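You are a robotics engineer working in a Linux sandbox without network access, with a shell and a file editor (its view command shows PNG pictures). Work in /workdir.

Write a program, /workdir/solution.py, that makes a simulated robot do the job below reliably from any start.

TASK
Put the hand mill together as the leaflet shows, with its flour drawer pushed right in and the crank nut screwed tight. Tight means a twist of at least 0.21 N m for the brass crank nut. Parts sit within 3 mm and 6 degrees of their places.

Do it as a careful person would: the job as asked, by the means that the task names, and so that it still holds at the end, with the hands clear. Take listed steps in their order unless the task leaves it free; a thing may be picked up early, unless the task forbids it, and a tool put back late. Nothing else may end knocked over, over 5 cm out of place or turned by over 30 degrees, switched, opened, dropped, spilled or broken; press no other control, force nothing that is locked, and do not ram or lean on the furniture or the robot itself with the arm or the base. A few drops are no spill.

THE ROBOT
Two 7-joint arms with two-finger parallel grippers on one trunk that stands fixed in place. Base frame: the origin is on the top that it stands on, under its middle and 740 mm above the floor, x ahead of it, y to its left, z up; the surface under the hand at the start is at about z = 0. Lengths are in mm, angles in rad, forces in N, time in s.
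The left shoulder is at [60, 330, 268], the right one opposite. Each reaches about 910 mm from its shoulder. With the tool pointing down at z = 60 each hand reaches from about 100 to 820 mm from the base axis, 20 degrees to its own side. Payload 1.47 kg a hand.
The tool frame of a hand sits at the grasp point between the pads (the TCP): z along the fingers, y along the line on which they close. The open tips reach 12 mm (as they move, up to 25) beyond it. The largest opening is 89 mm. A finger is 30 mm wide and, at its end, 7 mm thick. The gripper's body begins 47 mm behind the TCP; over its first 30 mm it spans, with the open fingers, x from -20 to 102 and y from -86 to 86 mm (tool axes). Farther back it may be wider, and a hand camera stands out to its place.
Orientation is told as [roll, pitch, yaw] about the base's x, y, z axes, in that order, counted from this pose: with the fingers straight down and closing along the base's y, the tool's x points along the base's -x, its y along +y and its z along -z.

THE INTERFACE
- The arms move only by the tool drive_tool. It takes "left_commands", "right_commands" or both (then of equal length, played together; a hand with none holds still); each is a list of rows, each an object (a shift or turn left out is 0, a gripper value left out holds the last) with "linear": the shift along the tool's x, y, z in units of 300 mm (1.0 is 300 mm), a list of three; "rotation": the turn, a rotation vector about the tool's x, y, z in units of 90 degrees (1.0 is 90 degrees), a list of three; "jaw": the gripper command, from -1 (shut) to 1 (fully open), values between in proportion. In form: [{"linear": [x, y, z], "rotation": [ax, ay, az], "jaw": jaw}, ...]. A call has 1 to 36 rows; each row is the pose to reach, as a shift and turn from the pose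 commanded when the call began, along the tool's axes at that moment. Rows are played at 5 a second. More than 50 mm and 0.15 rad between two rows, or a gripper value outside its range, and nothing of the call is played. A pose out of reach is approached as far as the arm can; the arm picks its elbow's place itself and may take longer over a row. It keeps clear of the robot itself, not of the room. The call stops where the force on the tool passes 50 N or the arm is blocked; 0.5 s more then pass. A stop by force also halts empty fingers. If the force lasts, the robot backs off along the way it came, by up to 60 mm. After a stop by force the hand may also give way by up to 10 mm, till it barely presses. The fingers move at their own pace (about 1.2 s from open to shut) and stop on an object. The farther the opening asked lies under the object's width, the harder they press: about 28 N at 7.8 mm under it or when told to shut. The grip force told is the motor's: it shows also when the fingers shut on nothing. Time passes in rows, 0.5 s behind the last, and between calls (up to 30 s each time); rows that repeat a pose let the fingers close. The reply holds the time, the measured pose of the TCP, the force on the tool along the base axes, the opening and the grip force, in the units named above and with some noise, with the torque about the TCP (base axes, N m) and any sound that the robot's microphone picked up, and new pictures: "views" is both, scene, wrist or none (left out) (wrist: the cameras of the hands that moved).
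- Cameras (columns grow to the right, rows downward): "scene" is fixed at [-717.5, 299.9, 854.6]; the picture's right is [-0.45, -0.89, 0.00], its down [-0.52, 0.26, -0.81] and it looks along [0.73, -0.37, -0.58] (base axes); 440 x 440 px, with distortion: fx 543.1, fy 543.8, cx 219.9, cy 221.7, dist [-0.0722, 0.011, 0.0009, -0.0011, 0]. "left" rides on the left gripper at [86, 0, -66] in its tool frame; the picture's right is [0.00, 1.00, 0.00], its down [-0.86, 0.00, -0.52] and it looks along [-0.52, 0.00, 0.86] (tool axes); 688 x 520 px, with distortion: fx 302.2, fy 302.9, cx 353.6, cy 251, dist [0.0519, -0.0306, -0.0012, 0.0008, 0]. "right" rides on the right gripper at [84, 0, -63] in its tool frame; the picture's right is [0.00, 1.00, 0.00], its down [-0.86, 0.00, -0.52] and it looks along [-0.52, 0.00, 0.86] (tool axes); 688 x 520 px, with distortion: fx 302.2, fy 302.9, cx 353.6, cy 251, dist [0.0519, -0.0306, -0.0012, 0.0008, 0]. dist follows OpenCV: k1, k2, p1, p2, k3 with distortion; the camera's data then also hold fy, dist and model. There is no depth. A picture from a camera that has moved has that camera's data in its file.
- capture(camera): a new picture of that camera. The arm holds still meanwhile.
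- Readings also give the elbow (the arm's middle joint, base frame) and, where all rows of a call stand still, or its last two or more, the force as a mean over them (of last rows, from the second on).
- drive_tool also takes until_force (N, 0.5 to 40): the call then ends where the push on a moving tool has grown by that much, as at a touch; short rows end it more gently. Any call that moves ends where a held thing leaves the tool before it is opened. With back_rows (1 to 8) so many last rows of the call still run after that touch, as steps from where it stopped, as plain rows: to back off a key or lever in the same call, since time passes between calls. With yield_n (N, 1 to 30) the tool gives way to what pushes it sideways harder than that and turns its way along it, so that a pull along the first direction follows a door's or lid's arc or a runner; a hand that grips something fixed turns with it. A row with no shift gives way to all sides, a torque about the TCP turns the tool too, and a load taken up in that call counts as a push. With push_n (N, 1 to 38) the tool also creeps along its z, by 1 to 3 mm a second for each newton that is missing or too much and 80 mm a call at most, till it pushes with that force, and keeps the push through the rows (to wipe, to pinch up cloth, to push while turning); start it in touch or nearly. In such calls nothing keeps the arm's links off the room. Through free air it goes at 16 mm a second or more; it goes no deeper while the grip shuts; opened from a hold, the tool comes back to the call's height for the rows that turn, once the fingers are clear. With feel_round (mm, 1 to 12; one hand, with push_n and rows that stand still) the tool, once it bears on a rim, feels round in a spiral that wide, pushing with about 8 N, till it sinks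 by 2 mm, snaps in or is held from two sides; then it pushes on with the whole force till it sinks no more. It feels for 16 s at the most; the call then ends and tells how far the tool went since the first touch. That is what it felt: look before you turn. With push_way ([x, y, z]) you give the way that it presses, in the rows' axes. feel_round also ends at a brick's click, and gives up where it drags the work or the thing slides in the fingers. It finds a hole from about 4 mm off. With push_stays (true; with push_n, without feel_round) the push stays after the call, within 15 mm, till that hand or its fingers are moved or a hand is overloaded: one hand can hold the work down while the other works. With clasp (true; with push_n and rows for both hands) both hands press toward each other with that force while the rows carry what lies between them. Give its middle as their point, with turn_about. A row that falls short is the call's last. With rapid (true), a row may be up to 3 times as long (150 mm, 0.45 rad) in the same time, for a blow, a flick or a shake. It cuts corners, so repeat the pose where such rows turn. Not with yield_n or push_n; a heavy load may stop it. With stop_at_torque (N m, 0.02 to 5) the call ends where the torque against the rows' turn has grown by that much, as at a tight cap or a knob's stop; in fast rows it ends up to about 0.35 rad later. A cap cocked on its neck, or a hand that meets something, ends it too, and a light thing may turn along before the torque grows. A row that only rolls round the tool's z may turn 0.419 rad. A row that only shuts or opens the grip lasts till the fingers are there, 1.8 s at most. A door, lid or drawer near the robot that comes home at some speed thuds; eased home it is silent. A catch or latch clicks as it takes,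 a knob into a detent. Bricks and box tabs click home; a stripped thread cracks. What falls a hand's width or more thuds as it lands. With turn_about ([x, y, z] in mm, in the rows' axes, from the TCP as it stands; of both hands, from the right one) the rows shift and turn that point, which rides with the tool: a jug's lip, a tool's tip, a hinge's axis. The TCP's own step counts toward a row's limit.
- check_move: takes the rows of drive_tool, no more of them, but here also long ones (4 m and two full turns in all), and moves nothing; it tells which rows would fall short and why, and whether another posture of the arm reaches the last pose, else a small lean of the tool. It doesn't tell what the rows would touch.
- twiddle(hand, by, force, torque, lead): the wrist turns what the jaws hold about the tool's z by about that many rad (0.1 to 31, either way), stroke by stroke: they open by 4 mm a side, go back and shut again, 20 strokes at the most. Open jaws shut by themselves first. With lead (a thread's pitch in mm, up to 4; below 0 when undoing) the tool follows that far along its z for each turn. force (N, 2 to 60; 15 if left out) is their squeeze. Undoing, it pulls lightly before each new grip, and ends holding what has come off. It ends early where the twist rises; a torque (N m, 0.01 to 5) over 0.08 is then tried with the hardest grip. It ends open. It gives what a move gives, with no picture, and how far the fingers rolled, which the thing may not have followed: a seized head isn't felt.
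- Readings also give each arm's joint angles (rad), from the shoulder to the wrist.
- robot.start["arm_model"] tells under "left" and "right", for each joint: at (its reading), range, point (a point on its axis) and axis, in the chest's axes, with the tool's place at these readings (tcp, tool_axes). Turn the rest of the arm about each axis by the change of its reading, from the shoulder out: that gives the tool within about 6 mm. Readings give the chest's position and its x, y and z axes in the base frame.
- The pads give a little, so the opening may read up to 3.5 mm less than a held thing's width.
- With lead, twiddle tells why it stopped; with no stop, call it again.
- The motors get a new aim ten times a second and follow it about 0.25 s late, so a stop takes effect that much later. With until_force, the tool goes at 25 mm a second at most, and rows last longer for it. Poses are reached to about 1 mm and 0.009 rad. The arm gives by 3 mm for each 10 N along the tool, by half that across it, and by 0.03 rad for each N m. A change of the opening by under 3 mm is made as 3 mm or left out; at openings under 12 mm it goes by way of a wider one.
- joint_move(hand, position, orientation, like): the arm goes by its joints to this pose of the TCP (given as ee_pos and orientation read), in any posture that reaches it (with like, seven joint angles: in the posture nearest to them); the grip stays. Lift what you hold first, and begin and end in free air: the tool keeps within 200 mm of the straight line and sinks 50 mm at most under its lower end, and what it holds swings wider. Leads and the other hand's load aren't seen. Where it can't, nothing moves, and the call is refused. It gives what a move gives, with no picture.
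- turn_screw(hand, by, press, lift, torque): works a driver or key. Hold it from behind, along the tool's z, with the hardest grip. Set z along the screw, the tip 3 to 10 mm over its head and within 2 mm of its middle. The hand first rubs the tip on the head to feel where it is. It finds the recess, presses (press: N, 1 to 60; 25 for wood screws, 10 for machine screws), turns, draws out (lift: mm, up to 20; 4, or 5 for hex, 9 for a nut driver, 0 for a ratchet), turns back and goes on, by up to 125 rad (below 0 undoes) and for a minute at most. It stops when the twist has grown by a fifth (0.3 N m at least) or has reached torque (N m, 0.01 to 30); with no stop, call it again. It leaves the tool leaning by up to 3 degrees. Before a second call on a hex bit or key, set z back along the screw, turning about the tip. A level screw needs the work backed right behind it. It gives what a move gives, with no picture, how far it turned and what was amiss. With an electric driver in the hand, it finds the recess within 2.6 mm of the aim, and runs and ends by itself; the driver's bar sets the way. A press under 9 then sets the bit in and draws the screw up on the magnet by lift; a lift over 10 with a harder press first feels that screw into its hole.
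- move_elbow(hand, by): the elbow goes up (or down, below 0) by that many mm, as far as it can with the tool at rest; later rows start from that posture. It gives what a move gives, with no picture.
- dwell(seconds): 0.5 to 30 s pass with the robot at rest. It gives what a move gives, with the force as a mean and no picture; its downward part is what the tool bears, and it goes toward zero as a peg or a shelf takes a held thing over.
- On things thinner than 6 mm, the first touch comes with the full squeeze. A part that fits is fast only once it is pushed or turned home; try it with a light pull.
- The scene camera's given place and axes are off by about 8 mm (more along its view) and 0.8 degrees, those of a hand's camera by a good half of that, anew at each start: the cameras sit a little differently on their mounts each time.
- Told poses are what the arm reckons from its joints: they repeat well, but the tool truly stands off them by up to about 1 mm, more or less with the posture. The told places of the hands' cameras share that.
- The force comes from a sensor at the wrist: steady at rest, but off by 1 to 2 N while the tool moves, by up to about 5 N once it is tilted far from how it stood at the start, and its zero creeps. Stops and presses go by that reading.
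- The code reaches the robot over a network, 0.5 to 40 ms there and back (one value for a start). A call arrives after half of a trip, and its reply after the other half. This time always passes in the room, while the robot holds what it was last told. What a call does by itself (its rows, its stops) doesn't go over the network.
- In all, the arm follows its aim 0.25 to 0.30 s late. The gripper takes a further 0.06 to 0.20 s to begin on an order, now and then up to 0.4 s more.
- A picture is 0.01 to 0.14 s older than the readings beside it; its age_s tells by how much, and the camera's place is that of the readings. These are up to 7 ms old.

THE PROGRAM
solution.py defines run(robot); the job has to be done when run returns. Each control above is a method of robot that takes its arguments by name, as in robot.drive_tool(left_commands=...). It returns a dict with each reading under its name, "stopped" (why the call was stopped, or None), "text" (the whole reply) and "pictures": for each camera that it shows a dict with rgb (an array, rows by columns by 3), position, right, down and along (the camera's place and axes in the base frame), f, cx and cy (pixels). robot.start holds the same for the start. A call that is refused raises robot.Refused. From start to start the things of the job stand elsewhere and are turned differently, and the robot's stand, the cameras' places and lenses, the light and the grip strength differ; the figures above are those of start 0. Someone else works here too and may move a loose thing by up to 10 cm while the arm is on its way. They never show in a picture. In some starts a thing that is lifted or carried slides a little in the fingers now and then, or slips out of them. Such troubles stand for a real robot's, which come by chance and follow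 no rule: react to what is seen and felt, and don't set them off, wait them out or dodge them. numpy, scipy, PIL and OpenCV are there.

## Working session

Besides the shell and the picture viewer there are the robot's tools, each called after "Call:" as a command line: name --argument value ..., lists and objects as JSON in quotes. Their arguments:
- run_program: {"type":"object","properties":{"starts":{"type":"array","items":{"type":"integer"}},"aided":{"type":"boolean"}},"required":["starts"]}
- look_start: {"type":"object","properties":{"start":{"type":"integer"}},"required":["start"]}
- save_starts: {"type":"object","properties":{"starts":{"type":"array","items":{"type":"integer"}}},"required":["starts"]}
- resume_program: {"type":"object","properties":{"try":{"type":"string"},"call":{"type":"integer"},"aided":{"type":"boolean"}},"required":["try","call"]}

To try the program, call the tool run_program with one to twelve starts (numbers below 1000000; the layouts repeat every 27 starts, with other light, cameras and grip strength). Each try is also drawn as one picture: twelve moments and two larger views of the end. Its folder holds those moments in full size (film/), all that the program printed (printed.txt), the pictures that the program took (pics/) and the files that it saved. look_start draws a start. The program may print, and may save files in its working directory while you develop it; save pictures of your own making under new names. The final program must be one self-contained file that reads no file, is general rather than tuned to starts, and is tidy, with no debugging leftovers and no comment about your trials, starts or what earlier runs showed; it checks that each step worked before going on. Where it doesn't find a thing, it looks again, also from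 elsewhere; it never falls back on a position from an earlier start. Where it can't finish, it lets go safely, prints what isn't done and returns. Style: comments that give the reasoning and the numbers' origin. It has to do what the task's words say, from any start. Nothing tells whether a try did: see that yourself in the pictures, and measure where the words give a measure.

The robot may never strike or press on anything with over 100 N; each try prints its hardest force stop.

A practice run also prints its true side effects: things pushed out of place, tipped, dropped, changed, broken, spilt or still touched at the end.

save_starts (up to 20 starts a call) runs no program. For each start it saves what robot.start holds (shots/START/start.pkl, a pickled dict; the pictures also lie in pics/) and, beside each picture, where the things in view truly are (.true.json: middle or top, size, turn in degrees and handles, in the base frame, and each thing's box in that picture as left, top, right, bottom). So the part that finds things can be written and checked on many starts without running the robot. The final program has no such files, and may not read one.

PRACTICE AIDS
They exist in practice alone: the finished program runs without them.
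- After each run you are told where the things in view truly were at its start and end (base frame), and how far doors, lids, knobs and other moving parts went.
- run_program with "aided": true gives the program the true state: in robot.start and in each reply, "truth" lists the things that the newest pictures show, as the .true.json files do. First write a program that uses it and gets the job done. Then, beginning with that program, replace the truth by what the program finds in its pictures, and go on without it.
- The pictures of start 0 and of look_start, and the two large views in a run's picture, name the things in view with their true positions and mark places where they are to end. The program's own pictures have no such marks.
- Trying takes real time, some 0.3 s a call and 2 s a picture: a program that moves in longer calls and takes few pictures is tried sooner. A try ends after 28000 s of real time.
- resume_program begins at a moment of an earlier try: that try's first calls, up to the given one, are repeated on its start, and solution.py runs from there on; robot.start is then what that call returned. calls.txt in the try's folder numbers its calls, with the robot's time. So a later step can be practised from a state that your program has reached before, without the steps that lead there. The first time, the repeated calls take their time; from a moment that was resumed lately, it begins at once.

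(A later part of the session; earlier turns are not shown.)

View /workdir/dev/v.png

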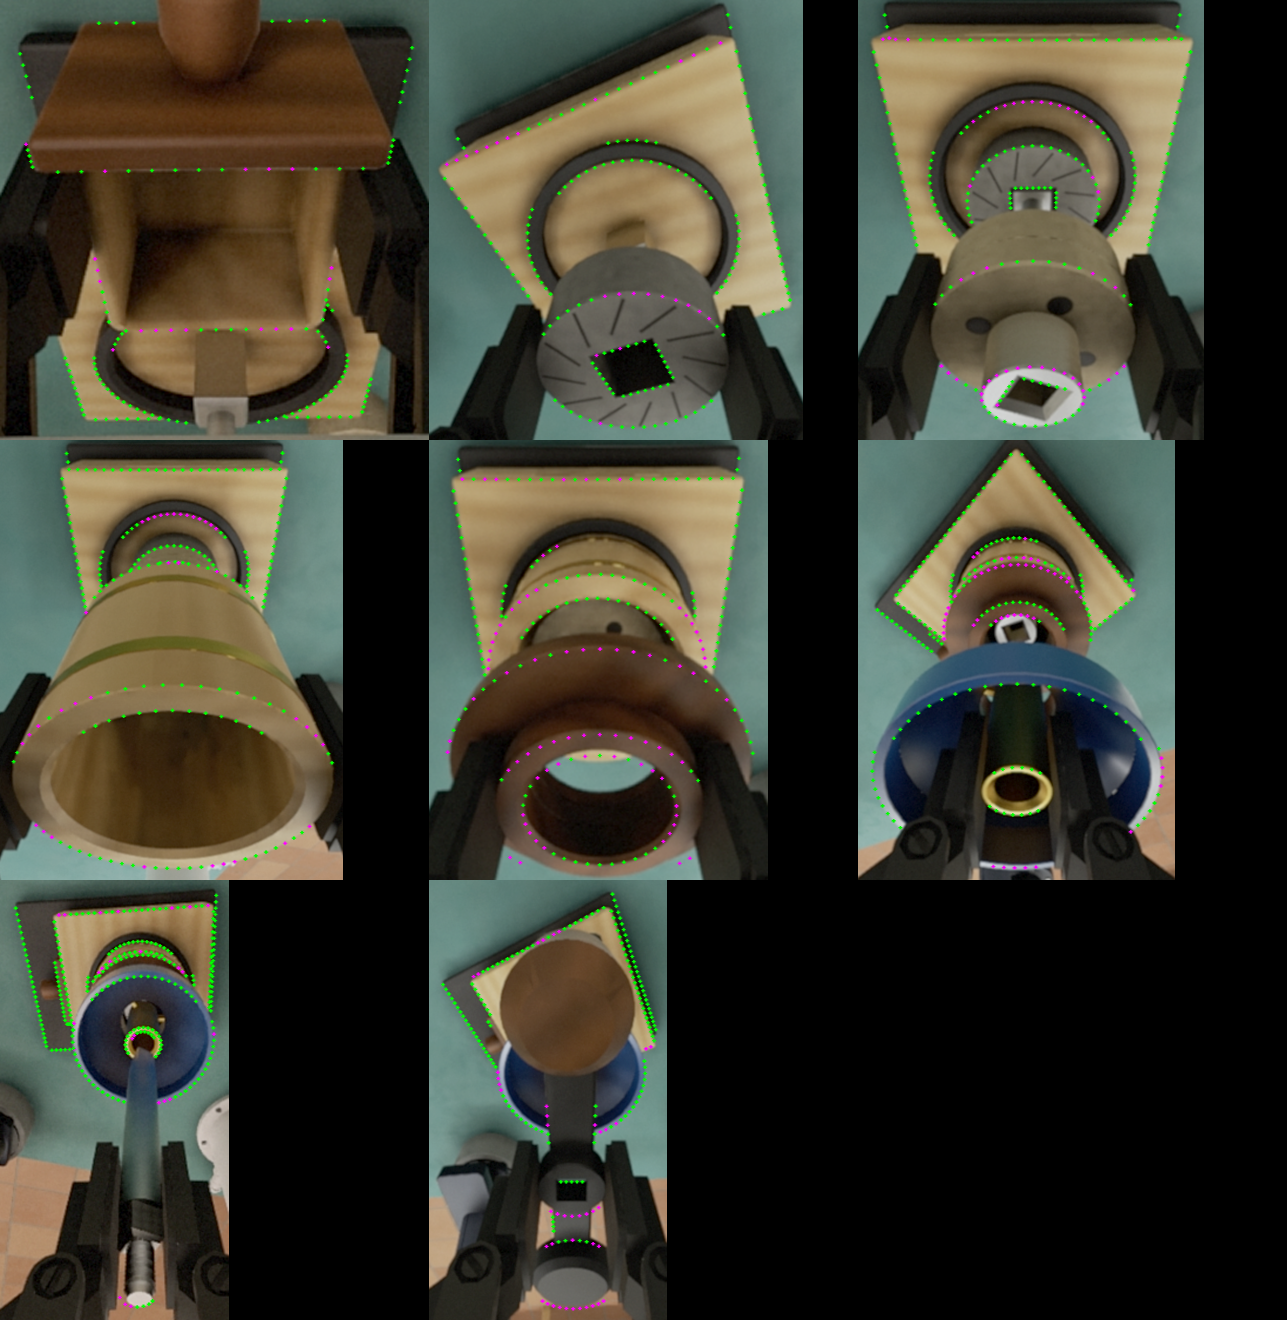

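```bash
cd /workdir; ls; wc -l dev/src/*.py; cat dev/build.sh; cat dev/src/00_head.py dev/src/10_kin.py
```

```text
__pycache__
dev
pics
runs
shots
solution.py
start0
  159 dev/src/00_head.py
  135 dev/src/10_kin.py
   77 dev/src/20_parts.py
   66 dev/src/22_mill.py
  100 dev/src/30_view.py
  127 dev/src/32_fit.py
  304 dev/src/40_move.py
  137 dev/src/50_room.py
  142 dev/src/55_plan.py
  392 dev/src/60_job.py
 1639 total
#!/bin/bash
# build.sh [hook files...]
cd /workdir; cat dev/src/*.py > solution.py
for h in "$@"; do cat dev/hook_$h.py >> solution.py; done
python3 -m py_compile solution.py && wc -l solution.py
"""Puts the hand mill together as its leaflet shows.

Lengths are in mm, angles in rad, forces in N; a pose is a 4 x 4 matrix in the base frame.
"""
import copy
from collections import namedtuple

import cv2
import numpy as np
from scipy.linalg import block_diag
from scipy.sparse.csgraph import dijkstra
from scipy.spatial import ConvexHull
from scipy.spatial.distance import cdist
from scipy.spatial.transform import Rotation


class Trouble(Exception):
    """A step did not work out; the text says what was seen or felt."""


class Lost(Trouble):
    """A thing is not where it was taken to be."""


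class Slipped(Trouble):
    """The part is no longer in the hand."""


# ---------------------------------------------------------------------------------------------
# Poses and solids
# ---------------------------------------------------------------------------------------------

def axis_turn(angle, i, j):
    """Rotation matrices that turn axis i toward axis j."""
    angle = np.asarray(angle, float)
    turn = np.zeros(angle.shape + (3, 3))
    turn[..., 3 - i - j, 3 - i - j] = 1
    turn[..., i, i] = turn[..., j, j] = np.cos(angle)
    turn[..., j, i] = np.sin(angle)
    turn[..., i, j] = -np.sin(angle)
    return turn


def rot_z(angle):
    return axis_turn(angle, 0, 1)


def rot_y(angle):
    return axis_turn(angle, 2, 0)


def wrap(angle, period=2 * np.pi):
    return (angle + period / 2) % period - period / 2


def pose_of(place=(0, 0, 0), turn=np.eye(3)):
    pose = np.eye(4)
    pose[:3, :3], pose[:3, 3] = turn, place
    return pose


def upright(x=0.0, y=0.0, z=0.0, yaw=0.0):
    return pose_of((x, y, z), rot_z(yaw))


def raised(pose, by):
    return upright(z=by) @ pose


def inverse(pose):
    return pose_of(-pose[:3, :3].T @ pose[:3, 3], pose[:3, :3].T)


def carried(pose, points):
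    return points @ pose[:3, :3].T + pose[:3, 3]


def small_move(six):
    """The pose made of a shift and a rotation vector."""
    return pose_of(six[:3], Rotation.from_rotvec(six[3:]).as_matrix())


def six_of(pose):
    return np.r_[pose[:3, 3], Rotation.from_matrix(pose[:3, :3]).as_rotvec()]


def yaw_of(pose):
    return np.arctan2(pose[1, 0] - pose[0, 1], pose[0, 0] + pose[1, 1])


def tilt_of(pose):
    return np.arccos(min(1.0, abs(pose[2, 2])))


def apart(a, b):
    return np.linalg.norm(a[:3, 3] - b[:3, 3])


# The tool's axes at orientation [0, 0, 0]: fingers down, closing along y.
DOWN = pose_of(turn=np.diag([-1.0, 1.0, -1.0]))


def block(x0, x1, y0, y1, z0, z1):
    """A solid is its pose and (half length, half width, half height, radius of its corners)."""
    return (upright((x0 + x1) / 2, (y0 + y1) / 2, (z0 + z1) / 2),
            np.array([(x1 - x0) / 2, (y1 - y0) / 2, (z1 - z0) / 2, 0.0]))


def drum(radius, z0, z1, x=0.0, y=0.0):
    return upright(x, y, (z0 + z1) / 2), np.array([0.0, 0.0, (z1 - z0) / 2, radius])


def placed(pose, solids):
    return [(pose @ own, size) for own, size in solids]


class Solids:
    """Solids stacked in arrays, for testing many points or rays at once."""

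    def __init__(self, solids):
        poses = np.array([pose for pose, _ in solids])
        self.size = np.array([size for _, size in solids], np.float32)
        self.axes = poses[:, :3, :3].transpose(1, 2, 0).reshape(3, -1).astype(np.float32)
        self.offset = np.einsum("mi,mij->jm", poses[:, :3, 3], poses[:, :3, :3]).astype(np.float32)

    def local(self, points):
        """x, y and z of each point in each solid's own axes."""
        flat = points.reshape(-1, 3).astype(np.float32) @ self.axes
        return np.moveaxis(flat.reshape(points.shape[:-1] + self.offset.shape) - self.offset, -2, 0)

    def outside_outline(self, x, y):
        u, v = np.abs(x) - self.size[:, 0], np.abs(y) - self.size[:, 1]
        return self.box_distance(u, v) - self.size[:, 3]

    @staticmethod
    def box_distance(u, v):
        a, b = np.maximum(u, 0), np.maximum(v, 0)
        return np.sqrt(a * a + b * b) + np.minimum(np.maximum(u, v), 0)

    def distance(self, points):
        x, y, z = self.local(points)
        return self.box_distance(self.outside_outline(x, y), np.abs(z) - self.size[:, 2])

    def hide(self, points, eye):
        """Which points lie behind a solid. The first 3 mm of a ray are left out, so that a
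        solid does not hide its own edges; the rest has to miss each outline by 0.3 mm."""
        way = eye - points
        way /= np.linalg.norm(way, axis=1, keepdims=True)
        start = self.local(points + 3 * way)
        step = self.local(eye)[:, None] - start
        with np.errstate(divide="ignore", invalid="ignore"):
            ends = (np.array([-1, 1])[:, None, None] * self.size[:, 2] - start[2]) / step[2]
            nearest = -(start[:2] * step[:2]).sum(0) / (step[:2] ** 2).sum(0)
        first, last = np.maximum(ends.min(0), 0), np.minimum(ends.max(0), 1)
        # Only the stretch of the ray near the solid needs testing.
        span = (self.size[:, :2].sum(1) + 1) / np.maximum(np.hypot(step[0], step[1]), 1)
        along = np.clip(nearest + np.linspace(-1, 1, 21)[:, None, None] * span, first, last)
        gap = self.outside_outline(start[0] + along * step[0], start[1] + along * step[1]).min(0)
        return ((first < last) & (gap < 0.3)).any(1)


# ---------------------------------------------------------------------------------------------
# The arms' build
# ---------------------------------------------------------------------------------------------
# From robot.start["arm_model"] with all joints turned to zero: the arm then points straight up,
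# its joints turn about z, y, z, y, z, y, z, and the left arm is the right one's mirror image.
# Joint angles in this file count the right arm's way for both.
UPPER_ARM = np.array([52.5, 0.0, 293.0])
FOREARM = np.array([-77.5, 0.0, 342.5])
WRIST_TO_TCP = np.array([-76.0, 0.0, 246.8])
FLANGE_TO_TOOL = np.diag([-1.0, -1.0, 1.0])
STRETCHED = np.arctan2(52.5, 293.0) + np.arctan2(77.5, 342.5)  # the elbow's angle at full reach


def beads(link, start, end, radius, count):
    """A row of spheres (link, x, y, z, radius) in a link's axes."""
    return [(link, *centre, radius) for centre in np.linspace(start, end, count)]


# The links as spheres, fitted to their outlines in pictures. The housings of elbow and wrist
# are covered on both sides.
LINKS = np.array(
    beads(0, (0, 0, -235), (0, 0, -85), 52, 5) + beads(0, (0, -10, -45), (0, -15, 0), 53, 2)
    + beads(1, (0, 72, 0), (0, 72, 135), 52, 4) + beads(1, (0, 10, 140), (0, 0, 190), 50, 2)
    + beads(2, (-52, 0, -60), (-45, -55, -45), 50, 2) + beads(2, (0, -60, 0), (0, 0, 0), 50, 2)
    + beads(3, (0, 60, 0), (-77, 60, 100), 48, 3) + beads(3, (-77, 10, 120), (-77, 0, 175), 46, 2)
    + beads(4, (0, 0, -125), (0, 0, -70), 43, 2) + beads(4, (0, -35, -10), (0, 35, -10), 45, 2)
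    + beads(5, (-35, 0, 0), (-76, 0, -5), 47, 2) + beads(5, (-76, 0, 40), (-76, 0, 80), 43, 2))

# The mast between the arms, triangulated from pictures: foot, bracket, leaning pole and head.
MAST = [drum(52, 0, 60), block(-105, 68, -32, 32, 60, 122), block(-200, -80, -65, 65, 770, 890),
        (pose_of((-88, 0, 430), rot_y(-0.253)), drum(26, -345, 345)[1])]


def finger_reach(opening):
    """How far the tips stand beyond the TCP: they swing on 55 mm links, 12 when open, 25 at most."""
    return np.sqrt(55.0 ** 2 - (opening / 2 - 8.9) ** 2) - 30.0


def hand_spheres(opening):
    """Fingers, knuckles, body, plug, cable box and camera as (x, y, z, radius) in tool axes."""
    tip, pad = finger_reach(opening), opening / 2
    half = [(x, pad + 3.5, tip - 4, 4) for x in (-11, -4, 4, 11)]
    half += [(x, pad + 6.5, tip - back, 7) for x in (-9, 0, 9) for back in (14, 27, 40)]
    half += [(0, pad + 14, tip - 58, 15), (0, pad + 30, tip - 77, 15), (0, pad / 2 + 40, -80, 14)]
    half += [(0, 12, -70, 23), (0, 34, -70, 23), (0, 24, -100, 30), (0, 18, -135, 35),
             (0, 42, -165, 14)]
    middle = [(87, 0, -71, 21), (92, 0, -88, 21), (68, 0, -103, 11), (48, 0, -119, 11),
              (-38, 0, -98, 22), (-38, 0, -114, 22)]
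    return np.array(half + [(x, -y, z, r) for x, y, z, r in half] + middle, float)


class Build:
    """One arm's kinematics."""

    def __init__(self, name, start):
        model = start["arm_model"][name]
        self.name = name
        self.shoulder = np.add(start["chest position"], model["point"][0])
        self.mirror = np.sign(model["axis"][0][2])
        self.signs = np.array([self.mirror, 1] * 3 + [self.mirror])
        self.low, self.high = np.sort(np.array(model["range"]) * self.signs[:, None], axis=1).T

    def frames(self, q):
        """Origins and axes of the seven links, the last one being the tool's."""
        axes, turn = [], np.eye(3)
        for joint in range(7):
            turn = turn @ (rot_y if joint % 2 else rot_z)(q[..., joint])
            axes.append(turn)
        axes[6] = axes[6] @ FLANGE_TO_TOOL
        shoulder = self.shoulder + 0 * q[..., :3]
        elbow = shoulder + axes[2] @ UPPER_ARM
        wrist = elbow + axes[3] @ FOREARM
        tcp = wrist + axes[5] @ WRIST_TO_TCP
        return (np.stack([shoulder, shoulder, elbow, elbow, wrist, wrist, tcp], -2),
                np.stack(axes, -3))

    def tool_at(self, q):
        origins, axes = self.frames(q)
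        return pose_of(origins[6], axes[6])

    def spheres(self, q, hand):
        """Centres and radii of the links' spheres, followed by those of the hand."""
        origins, axes = self.frames(q)
        link = np.r_[LINKS[:, 0].astype(int), np.full(len(hand), 6)]
        own = np.r_[LINKS[:, 1:4] * [1, self.mirror, 1], hand[:, :3]]
        centres = origins[..., link, :] + np.einsum("...nij,nj->...ni", axes[..., link, :, :], own)
        return centres, np.r_[LINKS[:, 4], hand[:, 3]]

    def postures(self, tool):
        """All postures that reach a pose, for a fine row of angles of the last joint.

        That angle fixes the wrist; its distance from the shoulder fixes the elbow's angle; the
        forearm has to stand square to the sixth axis (two ways); the shoulder follows (two ways).
        """
        q7 = np.linspace(self.low[6], self.high[6], 161)
        link6 = tool[:3, :3] @ FLANGE_TO_TOOL @ rot_z(-q7)
        x6, z6 = link6[..., 0], link6[..., 2]
        span = tool[:3, 3] - link6 @ WRIST_TO_TCP - self.shoulder
        upper, fore = np.linalg.norm(UPPER_ARM), np.linalg.norm(FOREARM)
        bend = ((span ** 2).sum(1) - upper ** 2 - fore ** 2) / (2 * upper * fore)
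        q4 = STRETCHED + np.arccos(np.clip(bend, -1, 1))
        span4 = rot_y(-q4) @ UPPER_ARM + FOREARM
        a, b = (span * z6).sum(1), -(span * x6).sum(1)
        lean = span4[:, 2] / np.hypot(a, b)
        found = []
        for side in (1, -1):
            q6 = wrap(np.arctan2(b, a) + side * np.arccos(np.clip(lean, -1, 1)))
            cos6, sin6 = np.cos(q6)[:, None], np.sin(q6)[:, None]
            z4, x5 = z6 * cos6 - x6 * sin6, z6 * sin6 + x6 * cos6
            x4 = (span - span4[:, 2:] * z4) / span4[:, :1]
            y4 = np.cross(z4, x4)
            q5 = np.arctan2((x5 * y4).sum(1), (x5 * x4).sum(1))
            link3 = np.stack([x4, y4, z4], -1) @ rot_y(-q4)
            for flip in (1, -1):
                q = np.stack([np.arctan2(flip * link3[:, 1, 2], flip * link3[:, 0, 2]),
                              flip * np.arccos(np.clip(link3[:, 2, 2], -1, 1)),
                              np.arctan2(flip * link3[:, 2, 1], -flip * link3[:, 2, 0]),
                              q4, q5, q6, q7], -1)
                found.append(q[(np.abs(bend) < 1) & (np.abs(lean) < 1)])
        q = np.concatenate(found)
        return q[(self.room_to_limits(q).min(1) > 0.08) & (q[:, 3] > STRETCHED + 0.12)]

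    def room_to_limits(self, q):
        return np.minimum(q - self.low, self.high - q)

    def strain(self, q):
        """How awkward postures are: joints near their ends, the elbow swung out of the upright
        plane, the wrist bent backward, or the arm near a posture where it loses a direction."""
        ends = (np.maximum(0.45 - self.room_to_limits(q), 0) ** 2).sum(-1)
        swung = 0.25 * q[..., 2] ** 2 + 0.15 * np.minimum(np.abs(q[..., 4]), 2) ** 2
        singular = (np.maximum(0.4 - np.abs(q[..., 5]), 0) ** 2
                    + np.maximum(STRETCHED + 0.5 - q[..., 3], 0) ** 2)
        return 20 * ends + swung + 15 * singular + 2.0 * (q[..., 5] < 0) + 0.02 * q[..., 6] ** 2
```

```bash
cd /workdir; cat dev/src/20_parts.py dev/src/22_mill.py
```

```text
# ---------------------------------------------------------------------------------------------
# Describing things
# ---------------------------------------------------------------------------------------------
# An edge is a row of marks: place (3), the way out of the material (3), the way along (3),
# side and step. side: some edges show well only where the wall at them faces away from the camera
# (FAR) or toward it (NEAR). step: 1 where the picture gets brighter going out, -1 darker, 0 either.
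ANY, FAR, NEAR = 0, -1, 1


def circle(radius, z, side=ANY, step=0, x=0.0, y=0.0):
    """A negative radius is a hole's."""
    angles = np.linspace(0, 2 * np.pi, 4 * int(3 + abs(radius) / 3), endpoint=False)
    out = rot_z(angles)[..., 0]
    return np.c_[out * abs(radius) + (x, y, z), out * np.sign(radius), rot_z(angles)[..., 1],
                 np.tile([side, step], (len(out), 1))]


def line(start, end, out, side=ANY, step=0):
    length = np.linalg.norm(np.subtract(end, start))
    count = 4 + int(length / 6)
    # The ends are left out: corners are rounded.
    places = np.linspace(start, end, 2 * count + 3)[2:-2:2]
    return np.c_[places, np.tile([*out, *np.subtract(end, start) / length, side, step], (count, 1))]


def rectangle(x0, x1, y0, y1, z, side=ANY, step=0, hole=False):
    corners = np.array([(x0, y0, z), (x1, y0, z), (x1, y1, z), (x0, y1, z), (x0, y0, z)], float)
    outs = np.array([(0, -1, 0), (1, 0, 0), (0, 1, 0), (-1, 0, 0)]) * (-1 if hole else 1)
    return np.concatenate([line(corners[k], corners[k + 1], outs[k], side, step) for k in range(4)])


def square(width, z, side=ANY, step=0):
    """A negative width is a hole's."""
    half = abs(width) / 2
    return rectangle(-half, half, -half, half, z, side, step, hole=width < 0)


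class Thing:
    """Something on the table: its shape, and where it is known to be."""

    def __init__(self, name, solids, edges, patches=(), symmetry=1, margin=2.0):
        """symmetry: how many turns about z look alike; 0 for a round thing."""
        self.name, self.solids, self.patches = name, solids, patches
        self.edges = np.concatenate(edges)
        self.symmetry, self.margin = symmetry, margin
        self.height = max(pose[2, 3] + size[2] for pose, size in solids)
        self.pose = None  # in the base frame, while it stands
        self.in_hand = None  # in the tool's axes, while it is held

    @property
    def held(self):
        return self.in_hand is not None

    def take_in(self, part):
        """Makes a part, where it stands, a piece of this thing."""
        own = inverse(self.pose) @ part.pose
        edges = part.edges.copy()
        edges[:, :9] = (edges[:, :9].reshape(-1, 3) @ own[:3, :3].T).reshape(-1, 9)
        edges[:, :3] += own[:3, 3]
        self.edges = np.r_[self.edges, edges]
        self.solids = self.solids + placed(own, part.solids)


def open_fingers():
    """The outline that the open fingers show to their hand's camera, in tool axes."""
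    edges = []
    for side in (1, -1):
        pad, back = 44.4 * side, 51.4 * side
        edges += [line((-13, pad, 12), (13, pad, 12), (0, -side, 0), step=1),
                  line((-15, pad, 10), (-15, pad, -26), (0, -side, 0), step=1),
                  line((15, 47 * side, 12), (15, back, 12), (0, 0, 1), step=1),
                  line((15, back, 10), (15, back, -3), (0, side, 0), step=1)]
    fingers = Thing("fingers", [drum(1, 0, 1)], edges)
    fingers.in_hand = np.eye(4)
    return fingers


# The leaflet is an A3 sheet that leans at 63 degrees; this is the middle of its lower edge.
SHEET = pose_of((0, -96.5, 0), axis_turn(np.radians(63), 1, 2))


def mill_things():
    """The mill's parts and what else stands on the table, as measured in close-up pictures.

    Each has its origin at its foot, on the mill's axis; the drawer's lies at the foot of its
    front's inner face. The base's and the drawer's fronts look along -y, the crank's knob along x.
    """
    return {thing.name: thing for thing in [
        Thing("base",
              [block(-75, 75, -115, 75, 0, 14), block(-65, 65, -70, 65, 14, 62), drum(49, 62, 70),
               block(-10, 10, -10, 10, 70, 84), drum(5, 84, 98)],
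              [line((-74.7, -114.7, 13.4), (74.7, -114.7, 13.4), (0, -1, 0), FAR, 1),
               line((-74.7, -114.7, 13.4), (-74.7, 74.7, 13.4), (-1, 0, 0), FAR, 1),
               line((74.7, -114.7, 13.4), (74.7, 74.7, 13.4), (1, 0, 0), FAR, 1),
               line((-74.7, 74.7, 13.4), (74.7, 74.7, 13.4), (0, 1, 0), FAR, 1),
               line((-65, -69.8, 61.2), (65, -69.8, 61.2), (0, -1, 0), ANY, -1),
               line((-64.8, -70, 61.2), (-64.8, 65, 61.2), (-1, 0, 0), ANY, -1),
               line((64.8, -70, 61.2), (64.8, 65, 61.2), (1, 0, 0), ANY, -1),
               line((-65, 64.8, 61.2), (65, 64.8, 61.2), (0, 1, 0), ANY, -1),
               circle(48.8, 70, FAR, 1), circle(48.6, 62, NEAR, 1), circle(-42.4, 69, FAR, 1)],
              margin=1.5),
        Thing("drawer",
              [block(-28, 28, 0, 70, 0, 29), block(-31, 31, -8, 0, 0, 39), block(-9.5, 9.5, -30, -8, 10, 29)],
              [line((-28, 0, 28.5), (-28, 70, 28.5), (-1, 0, 0), FAR, -1),
               line((28, 0, 28.5), (28, 70, 28.5), (1, 0, 0), FAR, -1),
               line((-28, 70, 28.5), (28, 70, 28.5), (0, 1, 0), FAR, -1),
               line((-24, 4, 28.5), (-24, 66, 28.5), (1, 0, 0), FAR, -1),
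               line((24, 4, 28.5), (24, 66, 28.5), (-1, 0, 0), FAR, -1),
               line((-24, 66, 28.5), (24, 66, 28.5), (0, -1, 0), FAR, -1),
               line((-31, -8, 38.5), (31, -8, 38.5), (0, -1, 0), FAR),
               line((-31, 0, 38.5), (31, 0, 38.5), (0, 1, 0), FAR),
               line((-31, -8, 0), (31, -8, 0), (0, -1, 0), NEAR),
               line((-31, -8, 38.5), (-31, 0, 38.5), (-1, 0, 0), FAR),
               line((31, -8, 38.5), (31, 0, 38.5), (1, 0, 0), FAR)]),
        Thing("bed stone", [drum(29, 0, 24)],
              [circle(28.9, 23.7), square(-19.9, 24, ANY, -1)], symmetry=4),
        Thing("runner stone", [drum(29, 0, 24), drum(12.3, 24, 40)],
              [circle(29, 23.6, ANY, -1), circle(12.3, 39.6, ANY, -1), square(-14.3, 40, FAR, -1)], symmetry=4),
        Thing("casing", [drum(42, 0, 66)],
              [circle(42, 65.6, ANY, -1), circle(-33.1, 64.3, FAR, -1), circle(42, 0, NEAR)], symmetry=0),
        Thing("cover", [drum(42, 7, 15), drum(27, 15, 27), drum(31, 0, 7)],
              [circle(42, 14.6, ANY), circle(27, 27, NEAR, -1), circle(-19.7, 25.5, ANY, -1)], symmetry=0),
        Thing("hopper", [drum(17.5, 0, 12), drum(30, 12, 30), drum(43.5, 30, 60)],
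              [circle(44, 59.5, FAR), circle(-40.8, 60, FAR), circle(11.2, 60, ANY, -1), circle(-7.6, 57.5, FAR, -1)], symmetry=0),
        Thing("holder", [block(-40, 40, -40, 40, 0, 8), drum(15, 8, 40)],
              [square(79.6, 8, FAR), square(79, 0, NEAR)], symmetry=4),
        Thing("shaft", [drum(7.2, 0, 121), drum(5, 121, 144)], [circle(4, 144, FAR, -1)], symmetry=4),
        Thing("crank",
              [block(-55, 76, -8, 8, 0, 4), drum(12.5, 0, 11), drum(18, 0, 13, x=-55), drum(11, 4, 46, x=70)],
              [circle(12.6, 10.5, FAR, 1), circle(18.1, 12.5, FAR, 1, x=-55), square(-11.2, 11, FAR),
               line((13, 8, 3.5), (58, 8, 3.5), (0, 1, 0), FAR, 1), line((13, -8, 3.5), (58, -8, 3.5), (0, -1, 0), FAR, 1),
               line((-36, 8, 3.5), (-13, 8, 3.5), (0, 1, 0), FAR, 1), line((-36, -8, 3.5), (-13, -8, 3.5), (0, -1, 0), FAR, 1),
               circle(18, 3, NEAR, 1, x=-55)]),
        Thing("nut", [drum(14.7, 0, 17)],
              [circle(14.7, 17, ANY, -1), circle(-4.1, 16.6, ANY, -1)], symmetry=0),
        Thing("leaflet",
              [(SHEET @ upright(0, 148.5, -15), np.array([210, 148.5, 16, 0])), block(-210, 210, 20, 97, 0, 235)],
              [line((-210, -96, 2), (210, -96, 2), (0, -1, 0), ANY, -1),
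               line((-210, -96, 2), (-210, 38, 265), (-1, 0, 0), ANY, -1),
               line((210, -96, 2), (210, 38, 265), (1, 0, 0), ANY, -1)], margin=4),
    ]}
```

```bash
cd /workdir; cat dev/src/30_view.py dev/src/32_fit.py
```

```text
# ---------------------------------------------------------------------------------------------
# Pictures
# ---------------------------------------------------------------------------------------------

def told_pose(picture):
    axes = np.array([picture["right"], picture["down"], picture["along"]]).T
    return pose_of(picture["position"], Rotation.from_matrix(axes).as_matrix())


class View:
    """One picture, with its camera and with the robot's own parts that stand in it."""

    def __init__(self, picture, tool, mount, robot_spheres):
        """mount: the camera's error (shift, rotation vector), shared by all its pictures."""
        self.rgb = np.asarray(picture["rgb"], np.float32)
        self.smooth = cv2.GaussianBlur(self.rgb, (0, 0), 0.7)
        self.tool = tool
        self.told = told_pose(picture)
        self.mount = mount
        self.focal = np.array([picture["f"], picture.get("fy", picture["f"])])
        self.middle = np.array([picture["cx"], picture["cy"]])
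        self.distortion = picture.get("dist", np.zeros(5))
        self.robot_spheres = robot_spheres
        self.draw_robot()
        red, green, blue = cv2.split(self.smooth)
        # The table is the only large thing in the room that is blue-green.
        self.table = ((green > 1.15 * red + 3) & (blue > red + 2) & (green > 0.9 * blue)
                      & (green > 25))

    @property
    def pose(self):
        return self.told @ small_move(self.mount)

    def pixels_of(self, local):
        """Pixels of points in the camera's axes; far off the picture for those out of sight."""
        depth = np.maximum(local[..., 2], 1e-3)
        x, y = local[..., 0] / depth, local[..., 1] / depth
        r2 = x * x + y * y
        k1, k2, p1, p2, k3 = self.distortion
        gain = 1 + r2 * (k1 + r2 * (k2 + r2 * k3))
        bent = np.stack([x * gain + 2 * p1 * x * y + p2 * (r2 + 2 * x * x),
                         y * gain + p1 * (r2 + 2 * y * y) + 2 * p2 * x * y], -1)
        # Beyond the picture's corners (r2 = 2.1) the lens's polynomial folds back.
        return np.where(r2[..., None] < 2.3, bent * self.focal + self.middle, -1000.0)

    def project(self, points):
        return self.pixels_of(carried(inverse(self.pose), points))

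    @staticmethod
    def sample(image, pixels, outside=0):
        grid = pixels.reshape(len(pixels), -1, 2).astype(np.float32)
        values = cv2.remap(image, grid, None, cv2.INTER_LINEAR, borderValue=outside)
        return values.reshape(pixels.shape[:-1] + image.shape[2:])

    def draw_robot(self):
        """For each pixel, how far the robot's own parts let the camera see."""
        self.sight = np.full(self.rgb.shape[:2], 1e4, np.float32)
        centres, radii = self.robot_spheres
        local = carried(inverse(self.pose), centres)
        distance = np.linalg.norm(local, axis=1)
        angles = np.linspace(0, 2 * np.pi, 14, endpoint=False)[:, None]
        for k in np.argsort(-distance):
            radius = radii[k] + 2.5
            if local[k, 2] > 10 and distance[k] > radius + 25:
                u = np.cross(local[k], [0.01, 1, 0])
                v = np.cross(local[k], u)
                rim = np.cos(angles) * u / np.linalg.norm(u) + np.sin(angles) * v / np.linalg.norm(v)
                rim = local[k] + rim * radius / np.sqrt(1 - (radius / distance[k]) ** 2)
                pixels = rim[:, :2] / np.maximum(rim[:, 2:], 5) * self.focal + self.middle
                cv2.fillConvexPoly(self.sight, cv2.convexHull(pixels.round().astype(np.int32)),
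                                   float(distance[k] - radius))
        cv2.rectangle(self.sight, (0, 0), (self.rgb.shape[1] - 1, self.rgb.shape[0] - 1), 0, 7)

    def shows(self, points, pixels):
        """Which points lie in the picture and not behind the robot."""
        nearest = self.sample(self.sight, np.round(pixels))
        return nearest > np.linalg.norm(points - self.pose[:3, 3], axis=-1)


def grid_points(xs, ys, z):
    return np.stack(np.broadcast_arrays(xs[:, None], ys, float(z)), -1)


def seen_table(views):
    """Points (x, y) at which the pictures show bare table."""
    xs, ys = np.arange(-300, 1300, 6.0), np.arange(-1200, 1200, 6.0)
    points = grid_points(xs, ys, 0)
    table = np.zeros(points.shape[:2], np.uint8)
    for view in views:
        # At a flat angle a small error of the camera moves a point far.
        eye = view.pose[:3, 3]
        steep = np.linalg.norm(points - eye, axis=-1) < 2.2 * eye[2]
        table |= steep & (view.sample(np.float32(view.table), view.project(points)) > 0.9)
    table = cv2.morphologyEx(table, cv2.MORPH_OPEN, np.ones((7, 7), np.uint8))
    # Gaps that things and arms leave are bridged; stray green in the room is left out.
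    _, patches = cv2.connectedComponents(cv2.dilate(table, np.ones((13, 13), np.uint8)))
    main = np.bincount(patches[table > 0], minlength=1).argmax()
    return points[(table > 0) & (patches == main), :2]


# ---------------------------------------------------------------------------------------------
# Measuring: fitting the things' edges to pictures
# ---------------------------------------------------------------------------------------------

def play_of(deviations, about=np.eye(4)):
    """How far a fit may move a thing: the inverse covariance of small moves in the thing's axes.

    deviations: of the shift and the rotation vector, counted at the pose about.
    """
    turn = about[:3, :3].T
    change = np.kron(np.eye(2), turn)
    change[:3, 3:] = turn @ np.cross(about[:3, 3], np.eye(3))
    return change.T @ np.diag(np.array(deviations, float) ** -2) @ change


STANDING = play_of([50, 50, 0.8, 0.002, 0.002, 1])  # in z, the told poses are true to about 1 mm
RIGID = play_of([0.2, 0.2, 0.2, 0.002, 0.002, 0.002])
MOUNT = play_of([6, 6, 6, 0.01, 0.01, 0.01])  # the task's figures for the hands' cameras


class Sighting:
    """One thing in one picture: which of its edges should show, and where they do."""

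    def __init__(self, view, thing, others=()):
        """others: further solids that may stand in the line of sight."""
        self.view, self.thing = view, thing
        pose, eye = self.pose, view.pose[:3, 3]
        points = carried(pose, thing.edges[:, :3])
        to_eye = (eye - points) / np.linalg.norm(eye - points, axis=1, keepdims=True)
        facing = (thing.edges[:, 3:6] @ pose[:3, :3].T * to_eye).sum(1)
        side = thing.edges[:, 9]
        use = (side == ANY) | (side * facing > 0.06)
        use &= view.shows(points, view.project(points))
        if use.any():
            use[use] = ~Solids(placed(pose, thing.solids) + list(others)).hide(points[use], eye)
        self.edges = thing.edges[use]

    @property
    def pose(self):
        return self.view.tool @ self.thing.in_hand if self.thing.held else self.thing.pose

    def expected(self, pose):
        """The marks' pixels, and unit vectors across the edges there."""
        places, out, along = np.split(self.edges[:, :9], 3, axis=1)
        pixels, ahead, outside = self.view.project(
            carried(pose, np.array([places, places + 0.2 * along, places + 0.2 * out])))
        across = (ahead - pixels)[:, ::-1] * [1, -1]
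        across *= np.sign((across * (outside - pixels)).sum(1, keepdims=True))
        return pixels, across / np.maximum(np.linalg.norm(across, axis=1, keepdims=True), 1e-9)

    def contrast(self, pixels, across, offsets):
        """The change of colour per pixel across the edges, at offsets from the marks."""
        places = pixels[:, None] + offsets[:, None] * across[:, None]
        slope = self.view.sample(self.view.smooth, places + 0.5 * across[:, None])
        slope -= self.view.sample(self.view.smooth, places - 0.5 * across[:, None])
        right_way = self.edges[:, 10, None] * slope.sum(-1) >= 0
        return np.sqrt((slope ** 2).mean(-1)) * right_way

    def find(self, reach):
        """Looks for each mark up to reach pixels to either side of where it should be."""
        pixels, self.across = self.expected(self.pose)
        offsets = np.arange(-reach - 0.5, reach + 0.6, 0.5)
        contrast = self.contrast(pixels, self.across, offsets)
        left, middle, right = contrast[:, :-2], contrast[:, 1:-1], contrast[:, 2:]
        peaks = middle * ((middle > left) & (middle >= right))
        best = np.arange(len(peaks)), (peaks * np.exp(-(offsets[1:-1] / reach) ** 2)).argmax(1)
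        between_samples = 0.25 * (left - right)[best] / np.minimum((left + right - 2 * middle)[best], -1e-6)
        self.found = pixels + (offsets[1:-1][best[1]] + between_samples.clip(-0.25, 0.25))[:, None] * self.across
        # The grain alone makes slopes of about 1.5 levels a pixel.
        self.weight = np.clip((peaks[best] - 2) / 6, 0, 1)

    def misses(self):
        """In pixels, and their slopes for small moves of the thing and of the camera."""
        to_camera = inverse(self.view.pose) @ self.pose
        own = self.edges[:, :3]
        local = carried(to_camera, own)
        pixels = self.view.pixels_of(local + np.r_[np.zeros((1, 3)), 0.01 * np.eye(3)][:, None])
        misses = ((pixels - self.found) * self.across).sum(-1)
        slope = (misses[1:] - misses[0]).T / 0.01
        own_slope = slope @ to_camera[:3, :3]
        return (misses[0], np.c_[own_slope, np.cross(own, own_slope)],
                -np.c_[slope, np.cross(local, slope)])

    def agreeing(self):
        """How many marks lie where the pose puts them."""
        return ((np.abs(self.misses()[0]) < 1) & (self.weight > 0.1)).sum()


def fit(sightings, play, reaches=(5, 3, 2), calibrate=False):
    """Moves the things (and, to calibrate, the one camera) till their edges match the pictures.

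    play: for each thing, how far it may move, in its own axes. Gauss-Newton steps, in which marks
    that lie far off count less and less as the reach of the search shrinks.
    """
    sightings = [sighting for sighting in sightings if len(sighting.edges)]
    things = list(dict.fromkeys(sighting.thing for sighting in sightings))
    if not things:
        return 0.0
    mount = sightings[0].view.mount
    stiffness = block_diag(MOUNT if calibrate else 1e8 * RIGID, *[play[thing] for thing in things])
    moved = np.r_[mount * calibrate, np.zeros(6 * len(things))]
    for reach in reaches:
        for sighting in sightings:
            sighting.find(reach)
        for scale in (reach / 2, reach / 3, reach / 4):
            normal, pull = stiffness.copy(), stiffness @ moved
            for sighting in sightings:
                misses, of_thing, of_camera = sighting.misses()
                # Neighbouring marks share their errors, so one counts as if it were 1 px off.
                weight = sighting.weight / (1 + (misses / scale) ** 2) ** 2
                slopes = np.c_[of_camera, of_thing]
                columns = np.r_[0:6, 6 * things.index(sighting.thing) + np.arange(6, 12)]
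                normal[np.ix_(columns, columns)] += slopes.T * weight @ slopes
                pull[columns] += slopes.T * weight @ misses
            step = -np.linalg.solve(normal, pull)
            moved += step
            if calibrate:
                mount += step[:6]
            for thing, six in zip(things, step[6:].reshape(-1, 6)):
                if thing.held:
                    thing.in_hand = thing.in_hand @ small_move(six)
                else:
                    thing.pose = thing.pose @ small_move(six)
    return (sum(sighting.agreeing() for sighting in sightings)
            / sum(len(sighting.edges) for sighting in sightings))
```

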